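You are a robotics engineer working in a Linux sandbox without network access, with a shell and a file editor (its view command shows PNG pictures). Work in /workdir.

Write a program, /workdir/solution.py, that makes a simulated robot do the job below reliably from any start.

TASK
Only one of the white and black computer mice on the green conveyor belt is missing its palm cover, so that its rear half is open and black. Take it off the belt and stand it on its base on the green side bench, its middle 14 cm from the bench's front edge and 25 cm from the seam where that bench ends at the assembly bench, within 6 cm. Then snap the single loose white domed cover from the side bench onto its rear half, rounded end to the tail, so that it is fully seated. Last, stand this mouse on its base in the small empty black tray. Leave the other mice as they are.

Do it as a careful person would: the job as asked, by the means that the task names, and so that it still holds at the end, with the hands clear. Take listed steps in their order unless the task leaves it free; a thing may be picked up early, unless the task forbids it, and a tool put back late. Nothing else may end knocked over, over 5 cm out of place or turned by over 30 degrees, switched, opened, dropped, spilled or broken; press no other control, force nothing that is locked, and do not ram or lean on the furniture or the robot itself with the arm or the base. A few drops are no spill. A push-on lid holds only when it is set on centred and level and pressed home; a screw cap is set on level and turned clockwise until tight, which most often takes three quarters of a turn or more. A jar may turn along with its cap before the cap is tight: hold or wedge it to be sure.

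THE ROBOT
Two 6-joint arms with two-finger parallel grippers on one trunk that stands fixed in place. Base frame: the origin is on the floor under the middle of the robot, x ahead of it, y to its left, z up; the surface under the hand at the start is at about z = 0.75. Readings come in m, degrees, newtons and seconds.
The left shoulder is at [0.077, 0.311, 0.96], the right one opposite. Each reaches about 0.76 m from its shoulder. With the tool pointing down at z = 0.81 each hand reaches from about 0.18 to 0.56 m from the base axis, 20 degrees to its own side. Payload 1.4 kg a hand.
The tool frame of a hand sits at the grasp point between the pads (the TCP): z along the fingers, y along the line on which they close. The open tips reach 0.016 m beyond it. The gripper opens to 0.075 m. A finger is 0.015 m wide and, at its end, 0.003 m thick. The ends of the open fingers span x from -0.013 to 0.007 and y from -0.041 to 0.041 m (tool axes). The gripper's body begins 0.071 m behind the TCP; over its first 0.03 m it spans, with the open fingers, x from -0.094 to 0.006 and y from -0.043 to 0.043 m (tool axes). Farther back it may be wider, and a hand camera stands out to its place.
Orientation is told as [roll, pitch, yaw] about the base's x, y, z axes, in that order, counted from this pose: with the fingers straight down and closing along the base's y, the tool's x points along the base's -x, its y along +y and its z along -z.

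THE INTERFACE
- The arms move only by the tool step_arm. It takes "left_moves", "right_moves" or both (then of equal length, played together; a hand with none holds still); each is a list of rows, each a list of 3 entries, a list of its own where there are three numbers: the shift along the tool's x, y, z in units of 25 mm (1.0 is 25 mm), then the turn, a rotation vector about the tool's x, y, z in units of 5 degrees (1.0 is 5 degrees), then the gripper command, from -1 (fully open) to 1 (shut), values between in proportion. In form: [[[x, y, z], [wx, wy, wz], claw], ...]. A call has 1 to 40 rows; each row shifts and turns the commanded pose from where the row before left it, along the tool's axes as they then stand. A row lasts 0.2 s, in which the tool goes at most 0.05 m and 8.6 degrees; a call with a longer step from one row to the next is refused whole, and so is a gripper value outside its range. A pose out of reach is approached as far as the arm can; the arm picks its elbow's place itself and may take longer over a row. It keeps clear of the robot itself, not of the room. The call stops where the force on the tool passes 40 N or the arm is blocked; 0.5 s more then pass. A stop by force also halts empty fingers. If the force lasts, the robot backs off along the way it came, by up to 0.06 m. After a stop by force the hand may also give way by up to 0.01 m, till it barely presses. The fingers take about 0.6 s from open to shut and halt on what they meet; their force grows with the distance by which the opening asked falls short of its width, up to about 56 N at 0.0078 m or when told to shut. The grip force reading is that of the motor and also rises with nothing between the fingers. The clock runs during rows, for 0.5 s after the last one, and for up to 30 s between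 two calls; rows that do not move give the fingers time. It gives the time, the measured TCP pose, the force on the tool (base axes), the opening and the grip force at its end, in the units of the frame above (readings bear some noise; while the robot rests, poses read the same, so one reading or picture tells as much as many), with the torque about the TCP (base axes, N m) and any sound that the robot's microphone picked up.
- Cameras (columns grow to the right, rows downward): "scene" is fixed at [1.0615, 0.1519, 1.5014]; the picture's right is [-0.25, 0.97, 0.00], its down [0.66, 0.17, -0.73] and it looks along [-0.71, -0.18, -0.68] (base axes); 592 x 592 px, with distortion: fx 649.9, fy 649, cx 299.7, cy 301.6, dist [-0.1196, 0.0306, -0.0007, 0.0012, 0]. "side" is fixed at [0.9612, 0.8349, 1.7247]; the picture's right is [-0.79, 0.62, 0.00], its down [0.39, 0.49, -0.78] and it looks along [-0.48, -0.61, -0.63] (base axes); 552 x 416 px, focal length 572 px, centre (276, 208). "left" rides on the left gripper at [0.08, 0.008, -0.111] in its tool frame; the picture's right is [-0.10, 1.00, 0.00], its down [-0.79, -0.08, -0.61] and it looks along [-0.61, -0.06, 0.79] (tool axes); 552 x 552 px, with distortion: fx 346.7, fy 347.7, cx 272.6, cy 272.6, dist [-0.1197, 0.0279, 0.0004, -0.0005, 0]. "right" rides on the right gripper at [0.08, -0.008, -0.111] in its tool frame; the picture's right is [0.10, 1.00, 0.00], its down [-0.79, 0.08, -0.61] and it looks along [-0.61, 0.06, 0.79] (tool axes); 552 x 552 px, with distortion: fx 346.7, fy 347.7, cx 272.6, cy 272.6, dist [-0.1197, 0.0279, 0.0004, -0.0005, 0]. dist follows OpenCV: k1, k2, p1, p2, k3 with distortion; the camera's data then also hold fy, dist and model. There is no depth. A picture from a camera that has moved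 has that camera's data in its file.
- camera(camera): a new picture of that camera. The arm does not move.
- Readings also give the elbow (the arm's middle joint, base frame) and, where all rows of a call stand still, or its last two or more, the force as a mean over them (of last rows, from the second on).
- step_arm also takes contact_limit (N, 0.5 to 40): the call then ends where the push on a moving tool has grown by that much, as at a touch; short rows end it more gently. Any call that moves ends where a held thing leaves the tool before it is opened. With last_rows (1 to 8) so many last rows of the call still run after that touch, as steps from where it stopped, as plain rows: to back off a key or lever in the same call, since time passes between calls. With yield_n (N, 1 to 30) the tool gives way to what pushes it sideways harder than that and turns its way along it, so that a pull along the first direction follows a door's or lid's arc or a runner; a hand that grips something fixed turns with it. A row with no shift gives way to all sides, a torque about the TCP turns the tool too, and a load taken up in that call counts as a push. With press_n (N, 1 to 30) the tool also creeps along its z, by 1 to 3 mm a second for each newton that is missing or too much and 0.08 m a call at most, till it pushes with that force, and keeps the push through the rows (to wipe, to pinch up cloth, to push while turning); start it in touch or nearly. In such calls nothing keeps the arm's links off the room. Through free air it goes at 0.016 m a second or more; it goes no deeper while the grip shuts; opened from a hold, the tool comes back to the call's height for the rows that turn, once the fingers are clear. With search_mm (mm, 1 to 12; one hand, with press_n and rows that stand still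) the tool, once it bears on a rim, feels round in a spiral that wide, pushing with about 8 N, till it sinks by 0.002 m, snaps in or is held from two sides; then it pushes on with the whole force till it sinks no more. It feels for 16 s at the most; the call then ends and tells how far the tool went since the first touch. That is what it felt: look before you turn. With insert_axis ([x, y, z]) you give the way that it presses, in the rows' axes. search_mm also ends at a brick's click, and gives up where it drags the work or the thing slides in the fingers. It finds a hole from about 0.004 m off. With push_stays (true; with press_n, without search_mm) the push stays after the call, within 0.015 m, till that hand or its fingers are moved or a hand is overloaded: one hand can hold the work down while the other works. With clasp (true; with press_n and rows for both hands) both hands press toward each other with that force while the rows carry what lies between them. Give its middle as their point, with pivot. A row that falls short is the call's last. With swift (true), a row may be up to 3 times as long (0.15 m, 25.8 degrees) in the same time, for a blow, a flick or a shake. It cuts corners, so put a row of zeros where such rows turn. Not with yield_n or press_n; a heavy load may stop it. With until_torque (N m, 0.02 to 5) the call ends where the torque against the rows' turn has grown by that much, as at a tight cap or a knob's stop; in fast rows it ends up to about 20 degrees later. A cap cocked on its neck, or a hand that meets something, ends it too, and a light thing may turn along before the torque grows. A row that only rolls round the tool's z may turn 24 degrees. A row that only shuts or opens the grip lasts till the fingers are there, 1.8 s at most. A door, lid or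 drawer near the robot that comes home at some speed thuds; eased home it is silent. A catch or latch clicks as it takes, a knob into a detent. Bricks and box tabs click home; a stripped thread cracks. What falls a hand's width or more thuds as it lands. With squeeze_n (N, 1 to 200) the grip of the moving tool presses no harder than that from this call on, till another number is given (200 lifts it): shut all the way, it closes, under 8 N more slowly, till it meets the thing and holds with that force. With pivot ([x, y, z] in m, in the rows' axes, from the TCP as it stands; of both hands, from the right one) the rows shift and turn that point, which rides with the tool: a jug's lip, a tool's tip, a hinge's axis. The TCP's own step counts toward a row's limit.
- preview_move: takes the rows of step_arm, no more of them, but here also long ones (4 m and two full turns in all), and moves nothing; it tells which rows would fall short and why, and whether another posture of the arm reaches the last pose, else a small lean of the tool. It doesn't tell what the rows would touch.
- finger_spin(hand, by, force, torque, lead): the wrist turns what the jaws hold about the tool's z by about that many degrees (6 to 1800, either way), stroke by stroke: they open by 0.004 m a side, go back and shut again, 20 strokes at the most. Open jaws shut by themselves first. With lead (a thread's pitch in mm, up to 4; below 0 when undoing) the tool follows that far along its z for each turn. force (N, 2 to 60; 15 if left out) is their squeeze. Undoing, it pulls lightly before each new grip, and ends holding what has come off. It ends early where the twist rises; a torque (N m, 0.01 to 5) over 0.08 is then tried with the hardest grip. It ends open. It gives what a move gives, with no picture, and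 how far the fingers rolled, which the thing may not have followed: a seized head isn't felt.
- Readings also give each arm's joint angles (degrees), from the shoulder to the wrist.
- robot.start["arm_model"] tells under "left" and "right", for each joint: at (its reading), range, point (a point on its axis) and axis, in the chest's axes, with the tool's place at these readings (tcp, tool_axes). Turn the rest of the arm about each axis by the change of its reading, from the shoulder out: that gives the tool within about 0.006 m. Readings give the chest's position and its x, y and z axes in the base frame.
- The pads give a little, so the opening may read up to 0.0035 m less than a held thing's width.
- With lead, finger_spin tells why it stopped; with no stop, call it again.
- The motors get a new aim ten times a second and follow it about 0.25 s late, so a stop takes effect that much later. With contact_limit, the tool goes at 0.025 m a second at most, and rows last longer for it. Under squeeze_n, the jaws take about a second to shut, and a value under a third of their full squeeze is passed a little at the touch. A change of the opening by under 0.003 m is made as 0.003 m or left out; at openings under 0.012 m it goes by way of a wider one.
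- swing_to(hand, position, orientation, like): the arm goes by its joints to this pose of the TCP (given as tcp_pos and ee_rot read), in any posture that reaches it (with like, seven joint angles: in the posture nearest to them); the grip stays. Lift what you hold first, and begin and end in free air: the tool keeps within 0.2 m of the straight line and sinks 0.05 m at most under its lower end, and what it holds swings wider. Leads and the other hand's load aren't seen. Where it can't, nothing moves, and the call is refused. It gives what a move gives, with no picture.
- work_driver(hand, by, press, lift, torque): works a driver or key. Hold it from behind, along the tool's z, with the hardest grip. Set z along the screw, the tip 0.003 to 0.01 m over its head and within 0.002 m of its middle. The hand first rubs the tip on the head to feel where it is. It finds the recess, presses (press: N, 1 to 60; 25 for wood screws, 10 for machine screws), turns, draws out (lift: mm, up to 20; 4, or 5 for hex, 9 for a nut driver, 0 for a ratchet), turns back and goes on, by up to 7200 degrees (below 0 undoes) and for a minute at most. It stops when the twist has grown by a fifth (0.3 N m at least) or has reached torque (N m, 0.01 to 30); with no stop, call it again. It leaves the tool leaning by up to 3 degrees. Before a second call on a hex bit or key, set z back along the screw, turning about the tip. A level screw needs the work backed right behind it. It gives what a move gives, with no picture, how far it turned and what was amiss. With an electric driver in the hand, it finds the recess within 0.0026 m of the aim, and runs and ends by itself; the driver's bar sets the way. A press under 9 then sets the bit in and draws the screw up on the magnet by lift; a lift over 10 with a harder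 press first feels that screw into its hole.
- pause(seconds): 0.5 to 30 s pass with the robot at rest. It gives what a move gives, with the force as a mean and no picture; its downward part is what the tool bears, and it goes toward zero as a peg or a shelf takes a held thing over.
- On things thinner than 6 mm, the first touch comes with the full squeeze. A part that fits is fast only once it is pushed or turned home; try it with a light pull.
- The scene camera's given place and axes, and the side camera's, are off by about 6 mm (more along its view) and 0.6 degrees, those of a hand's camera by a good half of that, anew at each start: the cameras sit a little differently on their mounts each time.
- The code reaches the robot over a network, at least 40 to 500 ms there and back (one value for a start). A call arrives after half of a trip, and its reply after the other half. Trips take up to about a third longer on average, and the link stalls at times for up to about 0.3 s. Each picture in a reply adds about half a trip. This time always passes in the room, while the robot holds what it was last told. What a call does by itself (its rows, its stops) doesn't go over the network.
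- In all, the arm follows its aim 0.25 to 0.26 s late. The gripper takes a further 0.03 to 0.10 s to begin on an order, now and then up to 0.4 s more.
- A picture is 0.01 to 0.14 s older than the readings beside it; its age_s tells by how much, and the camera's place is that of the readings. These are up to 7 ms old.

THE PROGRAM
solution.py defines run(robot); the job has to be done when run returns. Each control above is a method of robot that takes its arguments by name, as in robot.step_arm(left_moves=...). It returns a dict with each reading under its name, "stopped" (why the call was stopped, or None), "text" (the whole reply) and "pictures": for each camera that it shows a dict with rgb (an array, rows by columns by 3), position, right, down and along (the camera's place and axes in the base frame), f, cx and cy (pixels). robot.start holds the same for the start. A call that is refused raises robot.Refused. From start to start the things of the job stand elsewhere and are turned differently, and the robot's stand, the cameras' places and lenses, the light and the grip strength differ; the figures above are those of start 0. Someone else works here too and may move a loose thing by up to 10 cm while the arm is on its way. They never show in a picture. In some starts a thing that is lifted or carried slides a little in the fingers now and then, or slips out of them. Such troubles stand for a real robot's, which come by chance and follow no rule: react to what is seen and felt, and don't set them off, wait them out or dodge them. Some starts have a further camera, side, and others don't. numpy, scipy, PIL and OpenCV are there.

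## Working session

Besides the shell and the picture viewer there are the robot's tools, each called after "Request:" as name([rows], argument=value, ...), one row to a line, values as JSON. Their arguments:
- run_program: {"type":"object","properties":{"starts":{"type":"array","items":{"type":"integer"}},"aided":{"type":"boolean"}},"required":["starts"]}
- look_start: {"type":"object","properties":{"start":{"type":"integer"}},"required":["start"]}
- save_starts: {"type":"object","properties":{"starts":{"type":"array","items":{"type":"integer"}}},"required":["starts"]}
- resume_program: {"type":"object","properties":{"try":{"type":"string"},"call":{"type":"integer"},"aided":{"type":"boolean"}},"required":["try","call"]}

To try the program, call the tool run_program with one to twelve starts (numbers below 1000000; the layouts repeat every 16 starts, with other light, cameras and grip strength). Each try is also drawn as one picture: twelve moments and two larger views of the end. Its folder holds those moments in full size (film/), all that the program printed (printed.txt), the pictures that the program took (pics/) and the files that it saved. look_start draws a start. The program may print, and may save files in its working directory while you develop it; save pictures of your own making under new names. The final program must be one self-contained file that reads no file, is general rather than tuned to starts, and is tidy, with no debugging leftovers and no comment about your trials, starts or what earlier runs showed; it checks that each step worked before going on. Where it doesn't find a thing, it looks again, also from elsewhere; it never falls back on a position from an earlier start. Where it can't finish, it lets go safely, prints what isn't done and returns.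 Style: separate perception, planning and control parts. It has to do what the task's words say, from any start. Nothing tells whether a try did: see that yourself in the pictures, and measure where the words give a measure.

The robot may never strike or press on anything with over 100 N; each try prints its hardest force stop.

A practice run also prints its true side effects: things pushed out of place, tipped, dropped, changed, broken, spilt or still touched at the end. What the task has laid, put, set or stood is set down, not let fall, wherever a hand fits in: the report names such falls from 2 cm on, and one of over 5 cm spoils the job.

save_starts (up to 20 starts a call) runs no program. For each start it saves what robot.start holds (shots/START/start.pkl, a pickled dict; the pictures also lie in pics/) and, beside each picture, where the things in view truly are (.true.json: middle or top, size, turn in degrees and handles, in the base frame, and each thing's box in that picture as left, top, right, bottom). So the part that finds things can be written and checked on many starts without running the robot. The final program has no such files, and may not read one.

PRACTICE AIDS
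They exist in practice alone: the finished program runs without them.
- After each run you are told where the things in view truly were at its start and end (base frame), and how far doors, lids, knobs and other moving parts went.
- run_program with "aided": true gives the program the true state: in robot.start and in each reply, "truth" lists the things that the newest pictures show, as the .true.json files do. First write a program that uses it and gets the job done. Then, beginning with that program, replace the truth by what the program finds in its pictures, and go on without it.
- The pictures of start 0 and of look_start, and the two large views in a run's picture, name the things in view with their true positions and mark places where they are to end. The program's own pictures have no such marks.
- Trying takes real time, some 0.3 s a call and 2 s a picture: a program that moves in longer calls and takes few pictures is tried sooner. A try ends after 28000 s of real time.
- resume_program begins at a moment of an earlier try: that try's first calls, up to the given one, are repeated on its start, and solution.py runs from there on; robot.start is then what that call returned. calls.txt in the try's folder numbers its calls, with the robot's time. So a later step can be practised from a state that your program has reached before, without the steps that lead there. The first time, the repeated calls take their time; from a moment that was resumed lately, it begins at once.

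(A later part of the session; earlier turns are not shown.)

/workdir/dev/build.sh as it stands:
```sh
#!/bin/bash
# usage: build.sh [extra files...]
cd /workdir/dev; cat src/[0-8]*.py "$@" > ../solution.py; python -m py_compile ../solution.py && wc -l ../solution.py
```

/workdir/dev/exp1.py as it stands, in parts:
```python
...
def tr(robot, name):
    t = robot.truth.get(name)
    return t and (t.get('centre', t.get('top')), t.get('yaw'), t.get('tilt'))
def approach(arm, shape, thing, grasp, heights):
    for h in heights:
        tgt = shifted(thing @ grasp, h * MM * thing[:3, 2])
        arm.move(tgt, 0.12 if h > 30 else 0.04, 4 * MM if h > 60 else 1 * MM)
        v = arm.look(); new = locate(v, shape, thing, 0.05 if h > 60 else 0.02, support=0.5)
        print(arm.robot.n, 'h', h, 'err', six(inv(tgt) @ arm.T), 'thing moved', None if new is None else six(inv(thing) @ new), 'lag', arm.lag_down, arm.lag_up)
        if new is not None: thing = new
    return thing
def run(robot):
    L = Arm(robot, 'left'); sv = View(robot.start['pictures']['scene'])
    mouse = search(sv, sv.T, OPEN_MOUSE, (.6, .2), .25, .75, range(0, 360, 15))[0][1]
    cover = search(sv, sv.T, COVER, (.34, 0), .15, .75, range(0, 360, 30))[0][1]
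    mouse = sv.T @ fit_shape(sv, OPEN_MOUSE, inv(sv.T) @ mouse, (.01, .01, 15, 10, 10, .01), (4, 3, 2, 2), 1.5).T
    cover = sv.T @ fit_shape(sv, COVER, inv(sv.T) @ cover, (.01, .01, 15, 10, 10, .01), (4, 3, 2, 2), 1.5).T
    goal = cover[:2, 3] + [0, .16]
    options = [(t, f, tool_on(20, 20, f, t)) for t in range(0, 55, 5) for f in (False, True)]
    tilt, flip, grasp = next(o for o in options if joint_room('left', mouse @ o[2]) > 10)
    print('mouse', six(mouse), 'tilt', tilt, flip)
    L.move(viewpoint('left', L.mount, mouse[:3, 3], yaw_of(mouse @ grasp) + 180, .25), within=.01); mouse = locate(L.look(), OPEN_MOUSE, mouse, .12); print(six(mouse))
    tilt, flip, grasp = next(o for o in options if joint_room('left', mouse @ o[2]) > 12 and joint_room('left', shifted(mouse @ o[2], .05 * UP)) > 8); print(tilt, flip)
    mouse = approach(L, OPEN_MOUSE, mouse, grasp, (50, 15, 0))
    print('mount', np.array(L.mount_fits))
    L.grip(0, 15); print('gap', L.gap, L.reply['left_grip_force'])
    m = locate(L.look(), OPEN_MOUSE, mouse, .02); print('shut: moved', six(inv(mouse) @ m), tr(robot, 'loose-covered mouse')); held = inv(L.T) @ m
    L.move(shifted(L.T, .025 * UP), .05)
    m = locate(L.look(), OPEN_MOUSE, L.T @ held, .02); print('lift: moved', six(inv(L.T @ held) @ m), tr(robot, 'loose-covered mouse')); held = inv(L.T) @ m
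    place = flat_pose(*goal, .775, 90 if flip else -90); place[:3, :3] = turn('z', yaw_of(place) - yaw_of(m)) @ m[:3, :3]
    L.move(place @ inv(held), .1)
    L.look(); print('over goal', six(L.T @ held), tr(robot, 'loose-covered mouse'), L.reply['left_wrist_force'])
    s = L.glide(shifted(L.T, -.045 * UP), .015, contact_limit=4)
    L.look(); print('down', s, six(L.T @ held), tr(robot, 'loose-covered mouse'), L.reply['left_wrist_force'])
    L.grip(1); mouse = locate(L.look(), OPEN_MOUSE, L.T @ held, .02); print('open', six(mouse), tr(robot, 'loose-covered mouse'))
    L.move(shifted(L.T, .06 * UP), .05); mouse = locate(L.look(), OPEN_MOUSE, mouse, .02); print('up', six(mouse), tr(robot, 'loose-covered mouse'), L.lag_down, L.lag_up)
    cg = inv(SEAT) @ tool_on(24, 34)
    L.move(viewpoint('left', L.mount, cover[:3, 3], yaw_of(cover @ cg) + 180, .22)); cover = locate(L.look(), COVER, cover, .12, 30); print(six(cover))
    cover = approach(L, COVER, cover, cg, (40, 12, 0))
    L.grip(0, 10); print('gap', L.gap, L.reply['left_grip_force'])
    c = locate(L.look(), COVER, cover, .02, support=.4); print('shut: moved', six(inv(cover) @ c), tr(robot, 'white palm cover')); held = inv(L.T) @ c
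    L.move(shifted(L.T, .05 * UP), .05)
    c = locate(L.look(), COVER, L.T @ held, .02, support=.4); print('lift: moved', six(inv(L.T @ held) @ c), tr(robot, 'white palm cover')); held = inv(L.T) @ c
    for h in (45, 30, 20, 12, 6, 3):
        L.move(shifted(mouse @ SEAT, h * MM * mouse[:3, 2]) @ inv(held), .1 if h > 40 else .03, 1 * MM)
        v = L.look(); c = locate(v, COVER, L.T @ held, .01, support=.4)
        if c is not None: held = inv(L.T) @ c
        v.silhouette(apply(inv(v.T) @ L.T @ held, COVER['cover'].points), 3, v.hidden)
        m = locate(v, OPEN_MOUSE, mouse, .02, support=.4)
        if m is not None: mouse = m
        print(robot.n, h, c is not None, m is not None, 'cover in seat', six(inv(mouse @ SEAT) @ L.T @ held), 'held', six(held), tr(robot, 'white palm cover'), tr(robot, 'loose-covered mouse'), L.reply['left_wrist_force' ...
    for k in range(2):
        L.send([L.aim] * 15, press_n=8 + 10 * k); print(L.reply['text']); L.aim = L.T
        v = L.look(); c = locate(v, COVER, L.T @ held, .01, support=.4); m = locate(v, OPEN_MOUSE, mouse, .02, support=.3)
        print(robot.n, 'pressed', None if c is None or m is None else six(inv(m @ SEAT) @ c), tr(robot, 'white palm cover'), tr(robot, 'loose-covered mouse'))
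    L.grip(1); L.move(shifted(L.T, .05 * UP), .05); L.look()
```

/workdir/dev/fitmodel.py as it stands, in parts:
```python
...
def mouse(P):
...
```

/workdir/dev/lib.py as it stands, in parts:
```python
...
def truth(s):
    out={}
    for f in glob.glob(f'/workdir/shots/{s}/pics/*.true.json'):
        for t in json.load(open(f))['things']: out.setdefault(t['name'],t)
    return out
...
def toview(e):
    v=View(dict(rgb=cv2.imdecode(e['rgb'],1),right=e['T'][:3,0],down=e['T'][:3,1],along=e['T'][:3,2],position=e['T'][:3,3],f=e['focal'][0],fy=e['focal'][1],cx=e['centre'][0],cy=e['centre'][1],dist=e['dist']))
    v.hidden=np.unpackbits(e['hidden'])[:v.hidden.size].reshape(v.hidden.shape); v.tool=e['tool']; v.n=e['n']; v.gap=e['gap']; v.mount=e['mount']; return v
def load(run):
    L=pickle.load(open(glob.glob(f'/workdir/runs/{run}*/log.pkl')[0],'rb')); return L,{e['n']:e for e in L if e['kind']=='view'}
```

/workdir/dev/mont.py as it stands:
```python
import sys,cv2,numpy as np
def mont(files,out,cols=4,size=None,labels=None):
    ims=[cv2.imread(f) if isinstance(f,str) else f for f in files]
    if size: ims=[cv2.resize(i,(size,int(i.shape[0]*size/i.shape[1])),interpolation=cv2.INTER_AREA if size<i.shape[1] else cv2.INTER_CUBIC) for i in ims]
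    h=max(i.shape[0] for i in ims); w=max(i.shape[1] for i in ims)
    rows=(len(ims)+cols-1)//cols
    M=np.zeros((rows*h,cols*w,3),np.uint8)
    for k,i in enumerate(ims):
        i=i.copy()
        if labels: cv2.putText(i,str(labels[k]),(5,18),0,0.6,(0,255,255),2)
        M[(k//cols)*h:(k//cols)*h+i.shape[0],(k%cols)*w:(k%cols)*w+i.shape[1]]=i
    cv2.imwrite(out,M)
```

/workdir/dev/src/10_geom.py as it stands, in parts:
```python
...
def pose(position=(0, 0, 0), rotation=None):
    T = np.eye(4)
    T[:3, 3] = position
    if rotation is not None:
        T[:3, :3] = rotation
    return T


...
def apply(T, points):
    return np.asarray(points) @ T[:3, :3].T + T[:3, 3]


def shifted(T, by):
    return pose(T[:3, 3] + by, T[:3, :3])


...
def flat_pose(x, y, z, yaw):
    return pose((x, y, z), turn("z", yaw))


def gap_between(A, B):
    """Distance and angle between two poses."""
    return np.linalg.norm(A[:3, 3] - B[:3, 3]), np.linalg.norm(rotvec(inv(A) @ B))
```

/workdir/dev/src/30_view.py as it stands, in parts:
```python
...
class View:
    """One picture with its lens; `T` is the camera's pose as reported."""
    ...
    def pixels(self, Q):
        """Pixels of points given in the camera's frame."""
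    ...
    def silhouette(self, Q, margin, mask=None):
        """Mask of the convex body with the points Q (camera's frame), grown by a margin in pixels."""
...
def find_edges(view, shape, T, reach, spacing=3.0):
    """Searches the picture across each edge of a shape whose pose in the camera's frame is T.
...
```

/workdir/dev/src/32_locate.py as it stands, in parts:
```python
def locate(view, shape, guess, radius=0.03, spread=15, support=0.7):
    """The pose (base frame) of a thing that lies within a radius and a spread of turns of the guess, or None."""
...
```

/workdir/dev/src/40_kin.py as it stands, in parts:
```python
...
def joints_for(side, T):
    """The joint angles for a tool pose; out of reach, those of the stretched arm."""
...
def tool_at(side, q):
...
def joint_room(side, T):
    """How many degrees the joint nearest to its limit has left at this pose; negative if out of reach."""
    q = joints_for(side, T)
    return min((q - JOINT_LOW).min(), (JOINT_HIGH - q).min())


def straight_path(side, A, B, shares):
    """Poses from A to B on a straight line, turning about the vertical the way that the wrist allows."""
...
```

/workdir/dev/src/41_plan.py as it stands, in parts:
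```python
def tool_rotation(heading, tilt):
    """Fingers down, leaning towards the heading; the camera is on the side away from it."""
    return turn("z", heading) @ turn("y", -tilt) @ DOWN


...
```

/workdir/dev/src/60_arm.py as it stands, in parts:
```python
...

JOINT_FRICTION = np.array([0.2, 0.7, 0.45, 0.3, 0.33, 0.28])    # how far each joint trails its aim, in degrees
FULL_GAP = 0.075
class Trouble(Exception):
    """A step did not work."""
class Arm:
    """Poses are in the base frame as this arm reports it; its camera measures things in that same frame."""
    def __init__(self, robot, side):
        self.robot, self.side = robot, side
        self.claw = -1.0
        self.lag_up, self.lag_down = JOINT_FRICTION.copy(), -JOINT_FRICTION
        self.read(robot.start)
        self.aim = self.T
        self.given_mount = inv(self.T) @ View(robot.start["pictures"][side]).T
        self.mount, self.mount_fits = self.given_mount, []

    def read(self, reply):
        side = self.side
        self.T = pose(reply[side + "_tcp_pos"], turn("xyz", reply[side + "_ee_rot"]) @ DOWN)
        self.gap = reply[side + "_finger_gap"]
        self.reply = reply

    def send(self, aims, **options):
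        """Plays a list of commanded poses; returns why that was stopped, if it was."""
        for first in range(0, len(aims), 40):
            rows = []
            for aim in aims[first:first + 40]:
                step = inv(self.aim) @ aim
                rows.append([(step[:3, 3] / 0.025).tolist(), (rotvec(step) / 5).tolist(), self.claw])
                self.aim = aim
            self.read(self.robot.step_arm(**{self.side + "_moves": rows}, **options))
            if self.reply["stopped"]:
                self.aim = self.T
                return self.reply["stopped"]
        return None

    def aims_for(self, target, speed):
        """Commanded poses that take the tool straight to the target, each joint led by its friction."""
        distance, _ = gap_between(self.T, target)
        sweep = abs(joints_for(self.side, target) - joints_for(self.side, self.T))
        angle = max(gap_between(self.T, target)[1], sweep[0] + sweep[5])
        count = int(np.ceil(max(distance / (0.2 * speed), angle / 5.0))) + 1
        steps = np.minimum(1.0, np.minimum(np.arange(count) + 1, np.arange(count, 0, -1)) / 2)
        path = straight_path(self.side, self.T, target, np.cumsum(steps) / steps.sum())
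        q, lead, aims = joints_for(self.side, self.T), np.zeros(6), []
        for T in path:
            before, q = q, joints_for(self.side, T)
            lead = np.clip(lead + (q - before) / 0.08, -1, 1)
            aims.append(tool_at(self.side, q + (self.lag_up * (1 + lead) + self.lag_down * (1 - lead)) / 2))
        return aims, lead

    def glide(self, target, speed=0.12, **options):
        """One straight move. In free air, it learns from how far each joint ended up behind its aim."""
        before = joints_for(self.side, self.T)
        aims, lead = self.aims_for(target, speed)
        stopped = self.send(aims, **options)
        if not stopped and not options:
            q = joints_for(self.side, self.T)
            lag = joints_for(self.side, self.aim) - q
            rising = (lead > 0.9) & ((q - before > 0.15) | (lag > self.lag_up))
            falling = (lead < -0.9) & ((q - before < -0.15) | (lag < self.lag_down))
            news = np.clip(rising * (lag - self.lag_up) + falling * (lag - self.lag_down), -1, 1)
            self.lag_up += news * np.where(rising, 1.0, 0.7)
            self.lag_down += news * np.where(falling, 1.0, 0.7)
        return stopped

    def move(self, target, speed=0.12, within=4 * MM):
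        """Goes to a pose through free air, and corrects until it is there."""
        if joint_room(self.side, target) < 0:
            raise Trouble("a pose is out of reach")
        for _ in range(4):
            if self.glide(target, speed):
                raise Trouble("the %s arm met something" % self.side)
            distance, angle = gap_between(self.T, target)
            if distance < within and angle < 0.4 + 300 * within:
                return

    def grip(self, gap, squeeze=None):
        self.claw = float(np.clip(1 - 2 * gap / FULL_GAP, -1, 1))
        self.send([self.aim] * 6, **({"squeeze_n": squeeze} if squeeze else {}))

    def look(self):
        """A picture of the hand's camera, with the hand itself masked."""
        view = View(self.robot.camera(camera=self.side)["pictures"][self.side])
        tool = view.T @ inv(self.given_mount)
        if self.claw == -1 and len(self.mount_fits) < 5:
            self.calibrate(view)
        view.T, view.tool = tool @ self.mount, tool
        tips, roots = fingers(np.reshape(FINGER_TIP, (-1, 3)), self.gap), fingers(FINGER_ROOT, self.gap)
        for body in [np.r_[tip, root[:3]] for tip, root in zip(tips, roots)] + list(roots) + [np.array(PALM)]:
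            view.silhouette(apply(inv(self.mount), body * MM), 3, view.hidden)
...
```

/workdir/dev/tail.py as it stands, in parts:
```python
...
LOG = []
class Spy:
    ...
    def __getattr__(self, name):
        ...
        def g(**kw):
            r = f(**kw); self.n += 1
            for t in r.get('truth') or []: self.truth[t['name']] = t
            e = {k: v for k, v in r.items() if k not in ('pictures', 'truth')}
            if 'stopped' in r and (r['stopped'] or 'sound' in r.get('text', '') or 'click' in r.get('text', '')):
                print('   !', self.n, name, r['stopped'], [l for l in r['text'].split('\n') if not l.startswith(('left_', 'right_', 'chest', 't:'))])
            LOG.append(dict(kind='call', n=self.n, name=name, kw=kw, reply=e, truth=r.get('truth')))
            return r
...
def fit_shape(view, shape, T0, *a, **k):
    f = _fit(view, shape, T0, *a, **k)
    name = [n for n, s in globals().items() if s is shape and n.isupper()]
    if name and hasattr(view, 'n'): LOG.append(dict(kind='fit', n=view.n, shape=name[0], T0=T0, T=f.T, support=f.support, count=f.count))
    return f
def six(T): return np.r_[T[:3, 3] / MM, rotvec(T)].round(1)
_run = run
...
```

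View /workdir/dev/m1.png

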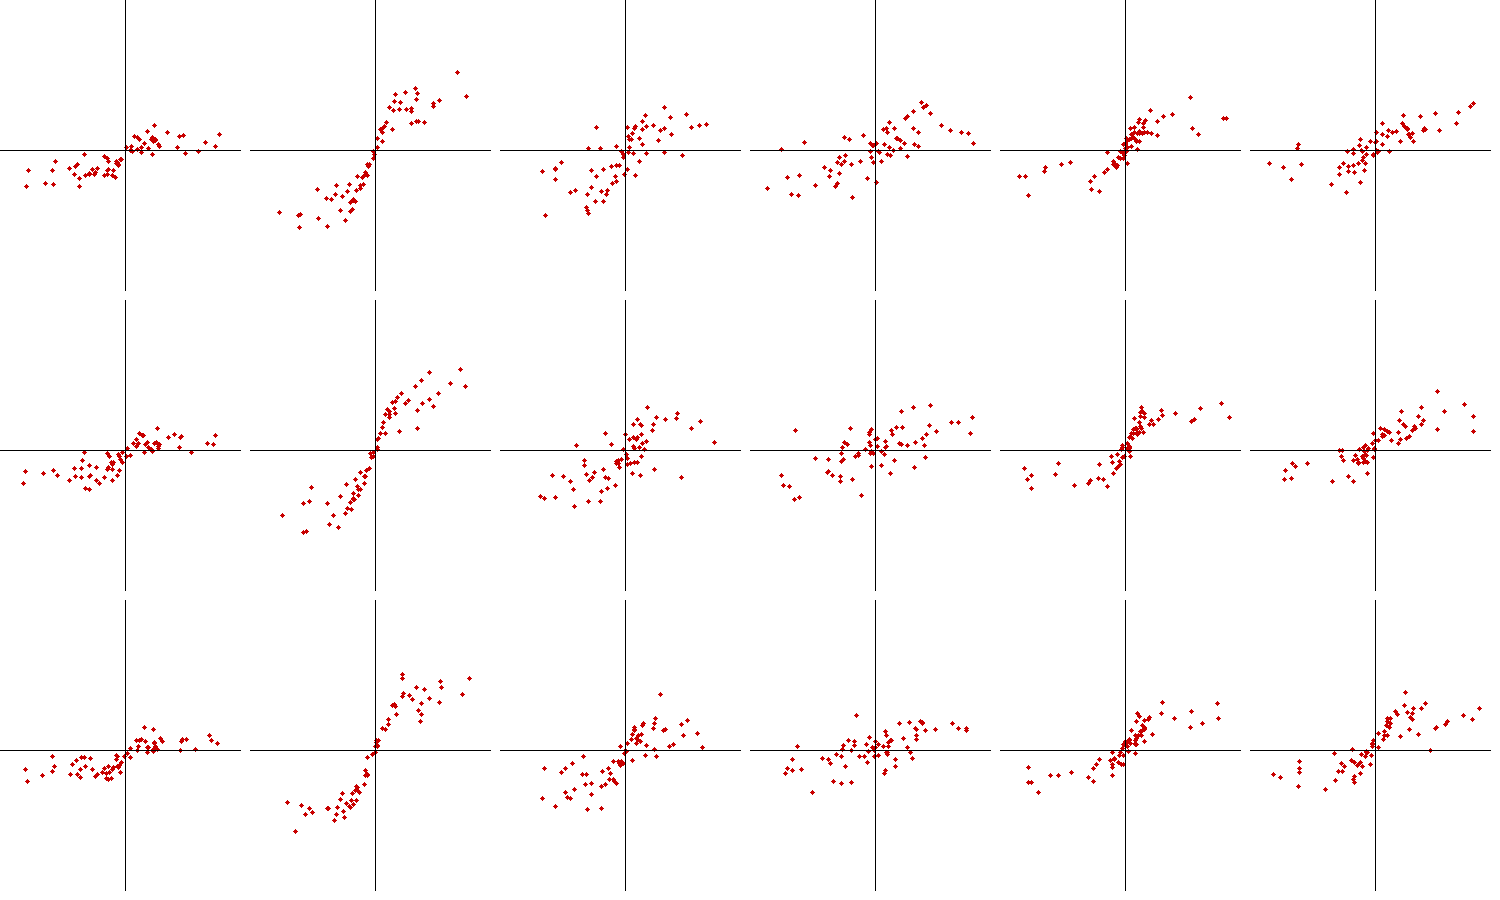

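```bash
cd /workdir/dev; export OMP_NUM_THREADS=1 OPENBLAS_NUM_THREADS=1; python - <<'E'
p='src/60_arm.py'; s=open(p).read()
s=s.replace("JOINT_FRICTION = np.array([0.2, 0.7, 0.45, 0.3, 0.33, 0.28])","JOINT_FRICTION = np.array([0.16, 0.68, 0.3, 0.17, 0.3, 0.24])")
s=s.replace("self.lag_up, self.lag_down = JOINT_FRICTION.copy(), -JOINT_FRICTION","self.sag = np.zeros(6)")
s=s.replace("q + (self.lag_up * (1 + lead) + self.lag_down * (1 - lead)) / 2))\n        return aims, lead","q + self.sag + lead * JOINT_FRICTION))\n        return aims + aims[-1:], lead")
a=s.index("    def glide"); b=s.index("    def grip")
s=s[:a]+'''    def move(self, target, speed=0.12, within=4 * MM):
        """Goes to a pose through free air, and corrects until it is there."""
        if joint_room(self.side, target) < 0:
            raise Trouble("a pose is out of reach")
        for _ in range(6):
            aims, lead = self.aims_for(target, speed)
            if self.send(aims):
                raise Trouble("the %s arm met something" % self.side)
            short = joints_for(self.side, target) - joints_for(self.side, self.T)
            self.sag += 0.3 * np.clip(short * abs(lead), -0.8, 0.8)
            distance, angle = gap_between(self.T, target)
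            if distance < within and angle < 0.4 + 300 * within:
                return

    def lower(self, down, depth):
        """Goes down in small steps until the tool no longer follows; tells whether it touched."""
        start = self.T
        for reached in np.arange(4 * MM, depth, 4 * MM):
            self.send(self.aims_for(shifted(start, reached * down), 0.02)[0][-2:])
            if reached - (self.T[:3, 3] - start[:3, 3]) @ down > 5 * MM:
                return True
        return False

'''+s[b:]
s=s.replace('''            if self.reply["stopped"]:
                self.aim = self.T
                return self.reply["stopped"]
        return None''','''            if self.reply["stopped"] or "out of reach" in self.reply["text"]:
                self.aim = self.T
                return True
        return False''')
open(p,'w').write(s)
p='exp1.py'; s=open(p).read()
s=s.replace(", 'lag', arm.lag_down, arm.lag_up",", 'sag', arm.sag").replace(", L.lag_down, L.lag_up",", L.sag")
s=s.replace("    L = Arm(robot, 'left');","    R = Arm(robot, 'right'); R.move(pose((.28, -.45, .93), tool_rotation(-20, 0)), within=.02)\n    L = Arm(robot, 'left');")
s=s.replace("    L.grip(0, 15);","    sag = L.sag.copy(); L.grip(0, 15);")
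s=s.replace("s = L.glide(shifted(L.T, -.045 * UP), .015, contact_limit=4)","print('sag', sag, L.sag); s = L.lower(-UP, .06)")
s=s.replace("    L.grip(1); mouse","    L.sag = sag; L.send([L.T]); L.grip(1); mouse")
a=s.index("    for k in range(2)")
s=s[:a]+'''    K = np.array([1.4, 1.4, 1.4, .7, .17, .17]); T0 = shifted(mouse @ SEAT, 0 * UP) @ inv(held); q = joints_for('left', T0); pt = inv(T0) @ mouse @ SEAT @ pose((0, -.005, .01))
    J = np.array([((tool_at('left', q + .01 * e) @ pt)[:3, 3] - (T0 @ pt)[:3, 3]) / np.radians(.01) for e in np.eye(6)])
    for F in (1, 3, 6, 10, 15, 20, 26):
        aim = tool_at('left', q + L.sag + J @ (-F * mouse[:3, 2]) / K)
        L.send(straight_path('left', L.aim, aim, [.25, .5, .75, 1, 1, 1]))
        v = L.look(); c = locate(v, COVER, L.T @ held, .01, support=.4)
        if c is not None: held = inv(L.T) @ c
        v.silhouette(apply(inv(v.T) @ L.T @ held, COVER['cover'].points), 3, v.hidden)
        m = locate(v, OPEN_MOUSE, mouse, .02, support=.3)
        print(robot.n, 'F', F, L.reply['left_mean force'], L.reply['left_torque'], 'tool', six(inv(T0) @ L.T), 'seat', None if c is None or m is None else six(inv(m @ SEAT) @ c), 'held', six(held), tr(robot, 'white palm cover'), tr(robot, 'loose-covered mouse'))
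    L.send(straight_path('left', L.aim, L.T, np.arange(1, 7) / 6))
    L.grip(1); L.move(shifted(L.T, .05 * UP), .05); L.look()
'''
open(p,'w').write(s)
p='tail.py'; s=open(p).read()
a=s.index("            if 'stopped' in r and"); b=s.index("            LOG.append(dict(kind='call'")
s=s[:a]+'''            extra = [l[:220] for l in r.get('text', '').split('\\n') if l and not l.startswith(('left_', 'right_', 'chest', 't:', 'left joints', 'right joints'))]
            if extra and name != 'camera': print('   !', self.n, name, extra)
'''+s[b:]
s=s.replace("def run(robot):\n    try: _run(Spy(robot))\n    finally: pickle.dump(LOG, open('log.pkl', 'wb'))","""def run(robot):
    import contextlib, traceback
    with open('out.txt', 'w') as f, contextlib.redirect_stdout(f):
        try: _run(Spy(robot))
        except Exception: traceback.print_exc(file=f)
    pickle.dump(LOG, open('log.pkl', 'wb'))""")
open(p,'w').write(s)
E
./build.sh exp1.py tail.py
```

```text
726 ../solution.py
```

Request:
run_program(starts=[1], aided=true)

```text
start 1: the program ran to its end; ended at 111 s after 94 calls; force stops 0; side effects: none; picture: runs/009_start1/film.png
truly, at the start (base frame, m): loose-covered mouse middle [0.527, 0.21, 0.772], turned -153.0 degrees; side bench top [0.29, 0.13, 0.75], turned -90.0 degrees; black tray top [0.233, -0.307, 0.754], turned 3.0 degrees; bag of light guides middle [0.305, 0.55, 0.798], turned -90.0 degrees; frosted light guide middle [0.465, -0.165, 0.757], turned -81.0 degrees; frosted light guide middle [0.48, -0.188, 0.759], turned 0.0 degrees; frosted light guide middle [0.495, -0.189, 0.758], turned -134.0 degrees; frosted light guide middle [0.505, -0.214, 0.77], turned -180.0 degrees; frosted light guide middle [0.498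, -0.201, 0.76], turned -110.0 degrees; frosted light guide middle [0.493, -0.175, 0.752], turned -157.0 degrees; white palm cover middle [0.29, -0.02, 0.762], turned -90.0 degrees; frosted light guide middle [0.506, -0.218, 0.761], turned -111.0 degrees; frosted light guide middle [0.52, -0.202, 0.767], turned 52.0 degrees; frosted light guide middle [0.512, -0.224, 0.754], turned -131.0 degrees; frosted light guide middle [0.52, -0.225, 0.762], turned -8.0 degrees; frosted light guide middle [0.55, -0.192, 0.766], turned -148.0 degrees
truly, at the end (base frame, m): loose-covered mouse middle [0.295, 0.128, 0.769], turned -91.0 degrees; side bench top [0.29, 0.13, 0.75], turned -90.0 degrees; black tray top [0.233, -0.307, 0.754], turned 3.0 degrees; frosted light guide middle [0.306, 0.128, 0.778], turned -91.0 degrees; white palm cover middle [0.334, 0.127, 0.776], turned -92.0 degrees; yellow speed button middle [0.286, 0.128, 0.784], slid to -0.0 (shut 0.0, open 0.001); yellow thumb button middle [0.282, 0.097, 0.772], slid to -0.0 (shut 0.0, open 0.001); right mouse button middle [0.269, 0.147, 0.777], turned to -0.0 degrees (shut 0.0, open 1.0); left mouse button middle [0.268, 0.11, 0.777], turned to -0.0 degrees (shut 0.0, open 1.0); scroll wheel middle [0.261, 0.129, 0.774], turned to 0.0 degrees (shut 0.0, open 360.0); scroll wheel middle [0.505, 0.046, 0.777], turned to -0.0 degrees (shut 0.0, open 360.0); right mouse button middle [0.518, 0.061, 0.78], turned to -0.0 degrees (shut 0.0, open 1.0); left mouse button middle [0.508, 0.026, 0.78], turned to -0.0 degrees (shut 0.0, open 1.0); yellow speed button middle [0.529, 0.039, 0.787], slid to -0.0 (shut 0.0, open 0.001); black parts tray middle [0.233, -0.307, 0.76], turned 3.0 degrees; finished mouse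 middle [0.538, 0.037, 0.772], turned -105.0 degrees
truly, parts that move: right mouse button turns from 0 (shut) to 1 (open) degrees: -0 at the start, -0 to -0 on the way, -0 at the end; scroll wheel turns from 0 (shut) to 360 (open) degrees: -0 at the start, -0 to -0 on the way, -0 at the end; left mouse button turns from 0 (shut) to 1 (open) degrees: -0 at the start, -0 to -0 on the way, -0 at the end; yellow speed button slides from 0 (shut) to 1 (open) mm: -0 at the start, -0 to -0 on the way, -0 at the end; yellow thumb button slides from 0 (shut) to 1 (open) mm: -0 at the start, -0 to -0 on the way, -0 at the end; left mouse button turns from 0 (shut) to 1 (open) degrees: -0 at the start, -0 to -0 on the way, -0 at the end; right mouse button turns from 0 (shut) to 1 (open) degrees: -0 at the start, -0 to -0 on the way, -0 at the end; scroll wheel turns from 0 (shut) to 360 (open) degrees: -0 at the start, -0 to -0 on the way, -0 at the end
```

```bash
cd /workdir; cut -c1-300 $(ls -d runs/* | tail -1)/out.txt
```

```text
mouse [ 527.6  205.5  750.    -0.     0.  -152.9] tilt 0 False
[ 521.9  217.5  753.6   -3.6    3.3 -152.5]
5 False
10 h 50 err [-0.5  0.7 -0.8  0.2  0.   0.2] thing moved [-2.9  3.   1.9  0.2 -0.1  0.2] sag [-0.04 -0.34  0.3  -0.3  -0.05  0.02]
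17 h 15 err [-1.   0.2 -0.3 -0.2 -0.1  0.2] thing moved [-0.8  1.   0.   0.1  0.1  0. ] sag [-0.02 -0.08  0.03 -0.15 -0.   -0.04]
22 h 0 err [ 0.1 -0.2  0.9  0.1  0.3  0.1] thing moved [-0.2  0.5 -0.4 -0.2  0.  -0. ] sag [-0.03 -0.15  0.23 -0.31 -0.04 -0.03]
mount [[ 0.16 -0.02 -0.01 -4.21 -2.09 -0.86]
 [ 0.12 -0.01 -0.05 -4.2  -2.11 -0.86]
 [ 0.17 -0.07 -0.03 -4.15 -2.12 -1.05]
 [ 0.16 -0.08 -0.12 -4.13 -2.15 -0.97]]
gap 0.0654 10.9
shut: moved [-0.1 -0.3 -0.3  0.1 -0.   0. ] ([0.527, 0.21, 0.772], -153.0, 0)
lift: moved [ 0.   0.1  0.1 -0.   0.  -0. ] ([0.526, 0.21, 0.795], -153.0, 0)
over goal [295.  133.6 774.8  -3.4   0.6 -90.2] ([0.296, 0.129, 0.794], -91.0, 4) [3.4, -1.0, -1.1]
sag [-0.03 -0.15  0.23 -0.31 -0.04 -0.03] [-0.03 -0.35  0.07 -0.09 -0.09 -0.02]
down True [295.7 132.6 751.   -3.2   0.3 -90.3] ([0.297, 0.128, 0.771], -91.0, 3) [-2.4, 1.5, 7.7]
open [295.8 132.7 750.   -0.7   3.5 -90.5] ([0.297, 0.127, 0.769], -91.0, 0)
up [294.2 135.2 750.7  -0.6   3.5 -90.5] ([0.297, 0.127, 0.769], -91.0, 0) [-0.03 -0.05  0.02 -0.09 -0.04 -0.03]
[294.8  -8.3 745.2  -0.1   3.3 -89.7]
47 h 40 err [ 0.3 -0.2  0.6  0.2  0.  -0.2] thing moved [ 1.   1.8  0.3  0.4  0.2 -0.1] sag [-0.07 -0.12 -0.05  0.02  0.03 -0.03]
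50 h 12 err [-0.2  0.3  0.8 -0.1  0.  -0.1] thing moved [ 0.9  0.5  0.3  0.1  0.4 -0. ] sag [-0.08 -0.14  0.02 -0.09  0.08 -0.02]
53 h 0 err [ 0.3  0.7 -0.6 -0.1  0.2  0.3] thing moved [ 1.  -0.6  0.6 -0.1  0.2 -0.3] sag [-0.11 -0.14  0.1  -0.32  0.08  0.  ]
gap 0.0651 8.2
shut: moved [-2.3 -0.5  0.5 -0.2 -0.3  0.9] ([0.29, -0.018, 0.762], -89.0, 9)
lift: moved [ 0.1  0.1 -0.4 -0.2  0.2  0.3] ([0.289, -0.017, 0.811], -89.0, 9)
60 45 True True cover in seat [ 0.3 -6.9 43.4  0.6  0.5  0.3] held [ -12.4    0.2   20.3  121.3 -123.8   -8.4] ([0.334, 0.126, 0.821], -91.0, 1) ([0.297, 0.127, 0.769], -91.0, 0) [-2.3, 1.0, 1.2]
62 30 True True cover in seat [-0.3 -4.8 29.8  0.2 -0.3  0. ] held [ -12.4    0.6   20.8  121.4 -124.    -8.7] ([0.334, 0.127, 0.807], -91.0, 1) ([0.297, 0.127, 0.769], -91.0, 0) [0.5, -0.6, 1.5]
67 20 True True cover in seat [-0.5 -3.2 20.1  0.5 -0.6  0.1] held [ -12.8    0.3   20.8  121.4 -124.3   -8.9] ([0.334, 0.127, 0.796], -91.0, 1) ([0.297, 0.127, 0.769], -91.0, 0) [-0.9, 0.2, -0.6]
69 12 True True cover in seat [-1.  -2.6 11.8 -0.2 -0.   0. ] held [ -12.4    0.4   20.9  121.5 -124.1   -8.9] ([0.334, 0.127, 0.788], -91.0, 0) ([0.297, 0.127, 0.769], -91.0, 0) [-2.2, 2.4, 1.0]
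71 6 True True cover in seat [0.3 0.  5.7 0.1 0.8 0.8] held [ -13.4    0.3   21.6  120.4 -124.5   -7.8] ([0.334, 0.126, 0.782], -91.0, 0) ([0.297, 0.127, 0.769], -91.0, 0) [-0.1, -0.1, 2.2]
76 3 True True cover in seat [ 0.6 -0.1  3.6 -0.1 -1.5 -0.3] held [ -12.9    0.6   21.1  121.6 -124.2   -9.7] ([0.334, 0.126, 0.78], -92.0, 1) ([0.297, 0.127, 0.769], -92.0, 0) [0.8, -0.5, -2.6]
78 F 1 [-1.2, 1.54, 2.03] [-0.03, 0.05, -0.05] tool [-0.6 -0.1 -2.   0.6 -0.2 -0. ] seat [-0.4  0.1  2.3 -0.  -0.5  0.1] held [ -13.1    0.4   20.9  121.4 -124.1   -9.4] ([0.333, 0.127, 0.778], -92.0, 0) ([0.296, 0.127, 0.769], -92.0, 0)
80 F 3 [-0.05, 0.05, 2.99] [0.0, 0.06, -0.04] tool [-0.6 -0.1 -1.7  0.3 -0.2 -0. ] seat [-0.3  0.2  2.2 -0.1 -0.6 -0. ] held [ -13.     0.4   21.   121.6 -124.   -10.1] ([0.333, 0.127, 0.778], -92.0, 0) ([0.296, 0.127, 0.769], -92.0, 0)
82 F 6 [2.03, -0.96, 4.53] [-0.03, 0.06, 0.02] tool [-0.8  0.4  0.6  0.  -0.1 -0.1] seat [-0.   2.  -0.1 -0.  -0.9 -0.2] held [ -13.1    0.4   21.3  121.9 -124.3  -10.4] ([0.333, 0.127, 0.776], -92.0, 1) ([0.295, 0.128, 0.769], -92.0, 0)
84 F 10 [2.37, -0.64, 7.81] [-0.08, -0.01, 0.05] tool [-0.6  0.6  0.8 -0.1  0.  -0.1] seat [-0.   1.9 -0.1 -0.  -0.9 -0.3] held [ -13.     0.3   21.2  122.2 -124.3  -10.6] ([0.333, 0.127, 0.776], -92.0, 1) ([0.295, 0.128, 0.769], -91.0, 0)
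86 F 15 [1.16, 0.02, 11.43] [-0.06, -0.03, 0.0] tool [-0.2  0.8  2.3 -0.2  0.2 -0. ] seat [ 0.2  2.4 -0.7  0.8 -0.6 -0.3] held [ -13.8    0.5   20.4  122.5 -124.7   -9.2] ([0.333, 0.127, 0.775], -92.0, 2) ([0.295, 0.128, 0.769], -91.0, 0)
88 F 20 [0.41, 0.99, 16.23] [-0.26, -0.13, 0.06] tool [-0.2  0.8  2.6 -0.4  0.4 -0. ] seat [ 0.1  2.2 -0.4  0.8 -0.8 -0.4] held [ -13.9    0.6   19.9  122.8 -124.8   -9.5] ([0.333, 0.127, 0.775], -92.0, 2) ([0.295, 0.128, 0.769], -91.0, 0)
90 F 26 [2.85, -0.82, 20.49] [-0.34, -0.13, 0.04] tool [ 1.2  2.   3.6 -0.3  0.7 -0.1] seat [ 0.2  2.4 -0.6  0.9 -0.6 -0.3] held [ -14.1    0.1   20.   122.8 -124.8   -8.7] ([0.333, 0.127, 0.775], -92.0, 2) ([0.295, 0.128, 0.769], -91.0, 0)
```

```bash
cd /workdir/dev; export OMP_NUM_THREADS=1 OPENBLAS_NUM_THREADS=1; cat >> lib.py <<'E'
def overlay(L,V,n,crop=None,z=1,marks=True):
    v=toview(V[n]); im=(255*(v.rgb[...,::-1]/255)**.75).astype(np.uint8).copy()
    x0,y0,x1,y1=crop or (0,0,*v.size); im=cv2.resize(im[y0:y1,x0:x1],None,fx=z,fy=z,interpolation=cv2.INTER_CUBIC)
    if marks:
        cs,_=cv2.findContours(cv2.resize(v.hidden[y0:y1,x0:x1],None,fx=z,fy=z),cv2.RETR_LIST,cv2.CHAIN_APPROX_SIMPLE); cv2.drawContours(im,cs,-1,(255,0,0),1)
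        F=[e for e in L if e['kind']=='fit' and e['n']==n]; y=36
        for sh in sorted({e['shape'] for e in F}):
            f=max([e for e in F if e['shape']==sh],key=lambda e:e['support']*min(e['count'],60))
            for r in find_edges(v,globals()[sh],f['T'],2):
                for p in (v.pixels(apply(f['T'],r['points']))-[x0,y0]+.5)*z-.5: cv2.circle(im,(int(round(p[0])),int(round(p[1]))),1,(0,0,255) if 'MOUSE' in sh else (255,0,255),-1)
            cv2.putText(im,'%s %.2f %d'%(sh,f['support'],f['count']),(5,y),0,.5,(0,255,255),1); y+=16
    return im
E
cat > show.py <<'E'
from lib import *
run=sys.argv[1]; L,V=load(run); ns=[int(a) for a in sys.argv[2].split(',')] if len(sys.argv)>2 and sys.argv[2]!='all' else list(V)
opt=eval('dict(%s)'%(sys.argv[3] if len(sys.argv)>3 else '')); cols=opt.pop('cols',3); size=opt.pop('size',None)
ns=[max(k for k in V if k<=n) for n in ns]
mont([overlay(L,V,n,**opt) for n in ns],'m1.png',cols,size,ns)
E
python show.py 009 22,53,60,76,90,94 "size=500"
```

```text
(no output)
```

View /workdir/dev/m1.png

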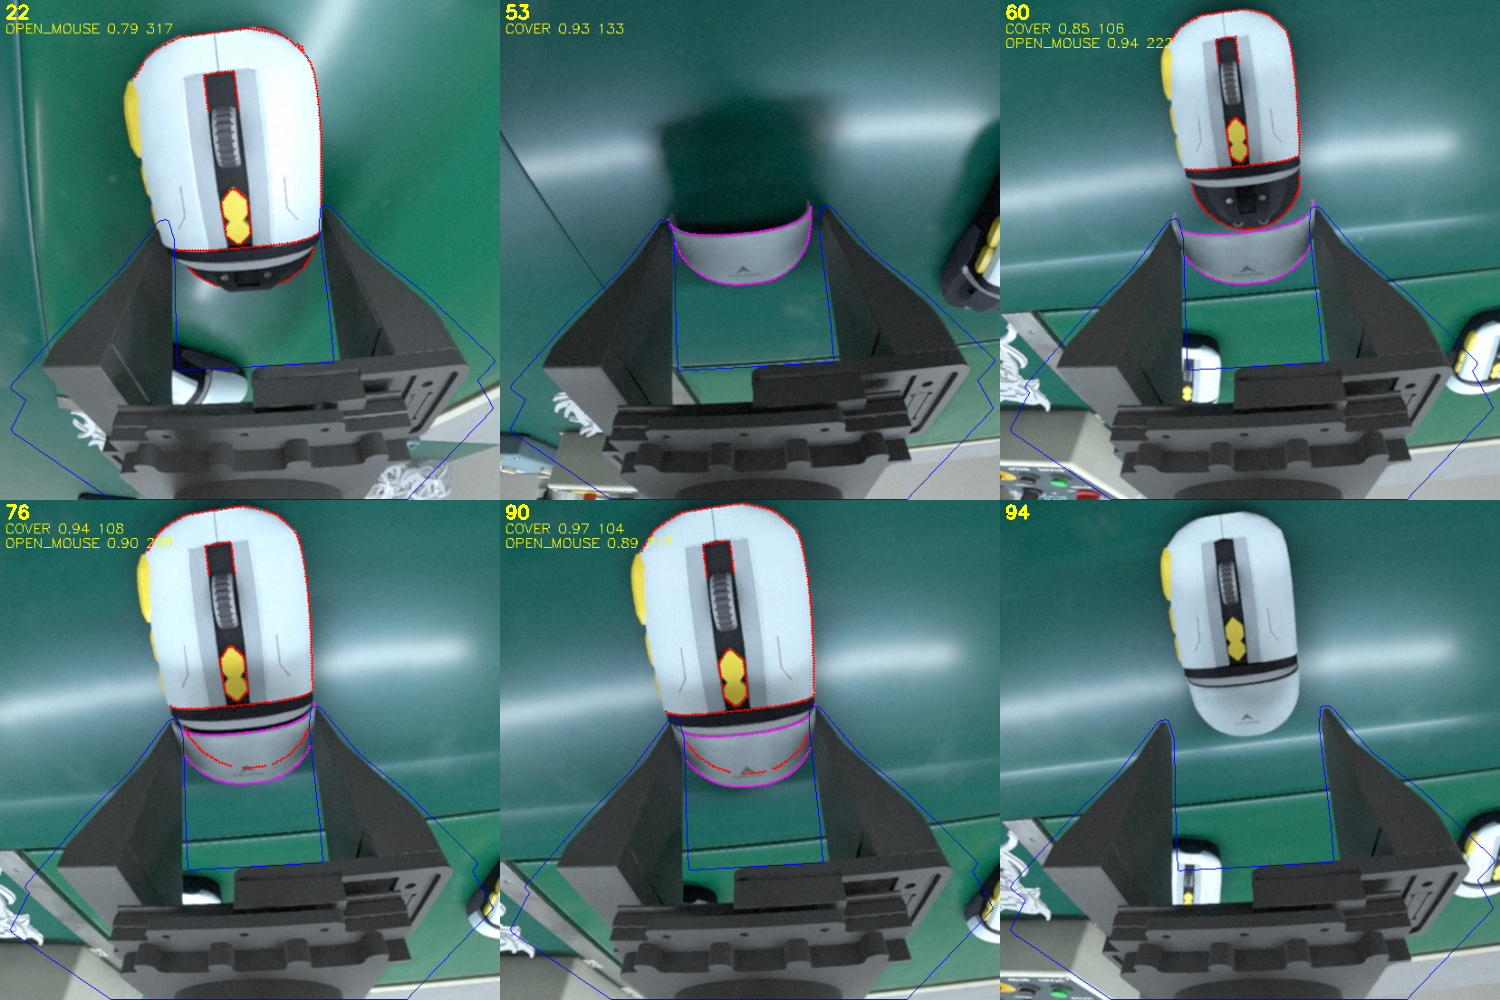

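```bash
cd /workdir/dev; export OMP_NUM_THREADS=1 OPENBLAS_NUM_THREADS=1; cat > t3.py <<'E'
from lib import *
L,V=load('009')
for e in L:
    if e['kind']=='call' and e['n'] in (53,76,82,86,90,94) and e['truth']:
        for t in e['truth']:
            if t['name'] in('white palm cover','loose-covered mouse'): print(e['n'],t)
print([e['reply'] for e in L if e['kind']=='call' and e['n']==85][0].keys())
v=toview(V[94]); f=[e for e in L if e['kind']=='fit' and e['shape']=='OPEN_MOUSE'][-1]; M=toview(V[f['n']]).T@f['T']
m=locate(v,WHOLE_MOUSE,M); c=fit_shape(v,COVER,inv(v.T)@m@SEAT,(4,4,4,5,5,5)); print(six(inv(m@SEAT)@v.T@c.T),c.support)
Tc=inv(v.T)@m; ims=[overlay(L,V,94,(150,130,350,290),3.5,False)]
log=pickle.load(open('../runs/003_start1/log.pkl','rb')); best=[]
for i,r in enumerate(log[1:]):
    w=View(r['cam'])
    for g in (flat_pose(.538,.037,.753,-105),flat_pose(.551,.35,.753,-90)):
        cam=(inv(g)@w.T)[:3,3]; best.append((np.linalg.norm(cam-inv(Tc)[:3,3]),i,g))
best.sort(key=lambda b:b[0]); print([(round(b[0],3),b[1]) for b in best[:5]], inv(Tc)[:3,3])
for d,i,g in best[:3]:
    w=View(log[1+i]['cam']); m=locate(w,WHOLE_MOUSE,g,.05)
    if m is None: continue
    u=w.pixels(apply(inv(w.T)@m,[0,.015,.03])).astype(int); u=np.clip(u,100,450)
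    im=(255*(w.rgb[u[1]-80:u[1]+80,u[0]-100:u[0]+100,::-1]/255)**.75).astype(np.uint8); ims.append(cv2.resize(im,None,fx=3.5,fy=3.5,interpolation=cv2.INTER_CUBIC))
mont(ims,'m1.png',2)
E
python t3.py
```

```text
53 {'name': 'loose-covered mouse', 'centre': [0.297, 0.127, 0.769], 'size': [0.066, 0.126, 0.039], 'yaw': -91.0, 'tilt': 0, 'foot_top_z': [0.75, 0.789]}
53 {'name': 'white palm cover', 'centre': [0.29, -0.02, 0.762], 'size': [0.066, 0.049, 0.031], 'yaw': -90.0, 'tilt': 9, 'foot_top_z': [0.743, 0.781]}
76 {'name': 'loose-covered mouse', 'centre': [0.297, 0.127, 0.769], 'size': [0.066, 0.126, 0.039], 'yaw': -92.0, 'tilt': 0, 'foot_top_z': [0.75, 0.789]}
76 {'name': 'white palm cover', 'centre': [0.334, 0.126, 0.78], 'size': [0.066, 0.049, 0.031], 'yaw': -92.0, 'tilt': 1, 'foot_top_z': [0.763, 0.796]}
82 {'name': 'loose-covered mouse', 'centre': [0.295, 0.128, 0.769], 'size': [0.066, 0.126, 0.039], 'yaw': -92.0, 'tilt': 0, 'foot_top_z': [0.75, 0.789]}
82 {'name': 'white palm cover', 'centre': [0.333, 0.127, 0.776], 'size': [0.066, 0.049, 0.031], 'yaw': -92.0, 'tilt': 1, 'foot_top_z': [0.76, 0.792]}
86 {'name': 'loose-covered mouse', 'centre': [0.295, 0.128, 0.769], 'size': [0.066, 0.126, 0.039], 'yaw': -91.0, 'tilt': 0, 'foot_top_z': [0.75, 0.789]}
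86 {'name': 'white palm cover', 'centre': [0.333, 0.127, 0.775], 'size': [0.066, 0.049, 0.031], 'yaw': -92.0, 'tilt': 2, 'foot_top_z': [0.759, 0.792]}
90 {'name': 'loose-covered mouse', 'centre': [0.295, 0.128, 0.769], 'size': [0.066, 0.126, 0.039], 'yaw': -91.0, 'tilt': 0, 'foot_top_z': [0.75, 0.789]}
90 {'name': 'white palm cover', 'centre': [0.333, 0.127, 0.775], 'size': [0.066, 0.049, 0.031], 'yaw': -92.0, 'tilt': 2, 'foot_top_z': [0.759, 0.792]}
94 {'name': 'loose-covered mouse', 'centre': [0.295, 0.128, 0.769], 'size': [0.066, 0.126, 0.039], 'yaw': -91.0, 'tilt': 0, 'foot_top_z': [0.75, 0.789]}
94 {'name': 'white palm cover', 'centre': [0.334, 0.127, 0.776], 'size': [0.066, 0.049, 0.031], 'yaw': -92.0, 'tilt': 0, 'foot_top_z': [0.76, 0.791]}
dict_keys(['stopped', 'text', 't', 'left_tcp_pos', 'left_ee_rot', 'left_wrist_force', 'left_mean force', 'left_torque', 'left_finger_gap', 'left_grip_force', 'left_joint angles', 'left_elbow', 'right_tcp_pos', 'right_ee_rot', 'right_wrist_force', 'right_mean force', 'right_torque', 'right_finger_gap', 'right_grip_force', 'right_joint angles', 'right_elbow', "left joints allow a turn about the tool's z of", 'chest position', 'chest axes'])
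[ 0.2  3.5 -3.4 -1.3 -0.8 -0.5] 0.9736842105263158
[(np.float64(0.017), 28), (np.float64(0.031), 19), (np.float64(0.039), 20), (np.float64(0.047), 27), (np.float64(0.052), 11)] [-0.01 -0.05  0.19]
```

View /workdir/dev/m1.png

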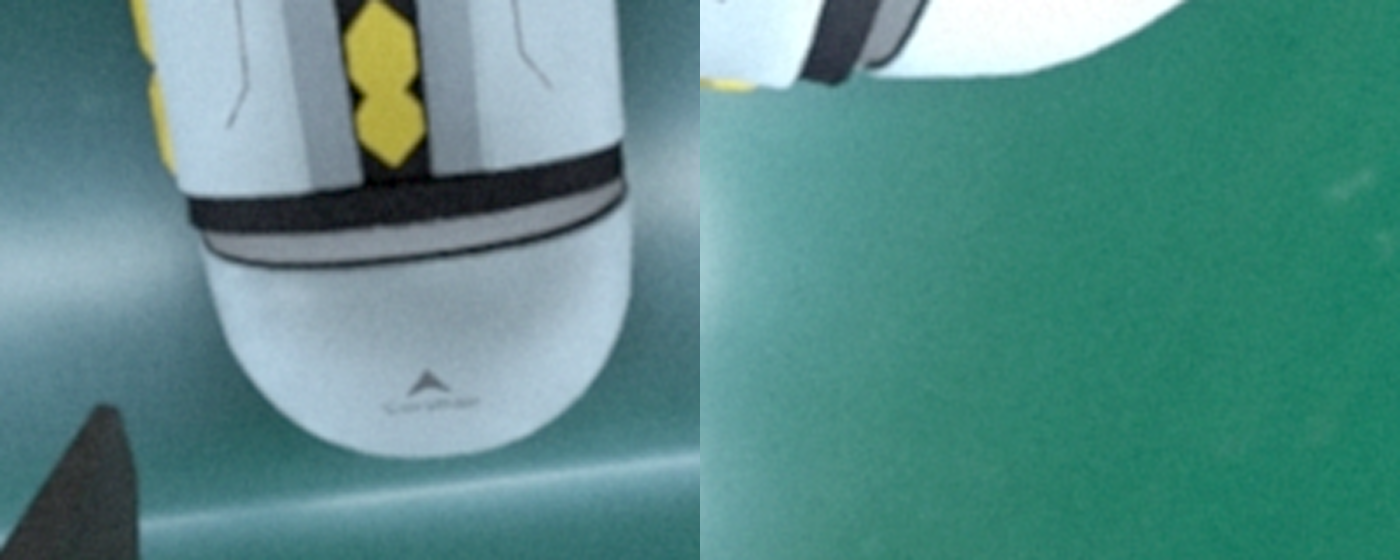

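```bash
cd /workdir/dev; export OMP_NUM_THREADS=1 OPENBLAS_NUM_THREADS=1; python - <<'E'
from lib import *
print(truth(0)['finished mouse'],truth(0)['loose-covered mouse'])
p='exp1.py'; s=open(p).read()
s=s.replace("for F in (1, 3, 6, 10, 15, 20, 26):","for F in (1, 4, 7, 11, 16, 24, 34):")
s=s.replace("    L.send(straight_path('left', L.aim, L.T, np.arange(1, 7) / 6))\n","""        L.send(straight_path('left', L.aim, L.T, np.arange(1, 7) / 6)); T1 = L.T
        L.send(straight_path('left', L.aim, shifted(T1, .02 * UP), np.arange(1, 7) / 6)); L.look()
        print('    pull', six(inv(T1) @ L.T), tr(robot, 'white palm cover'), tr(robot, 'loose-covered mouse'), L.reply['left_wrist_force'])
        L.move(shifted(T1, .003 * UP), .02, 1 * MM)
""")
open(p,'w').write(s)
E
./build.sh exp1.py tail.py
```

```text
726 ../solution.pyTraceback (most recent call last):
  File "<stdin>", line 2, in <module>
KeyError: 'finished mouse'
```

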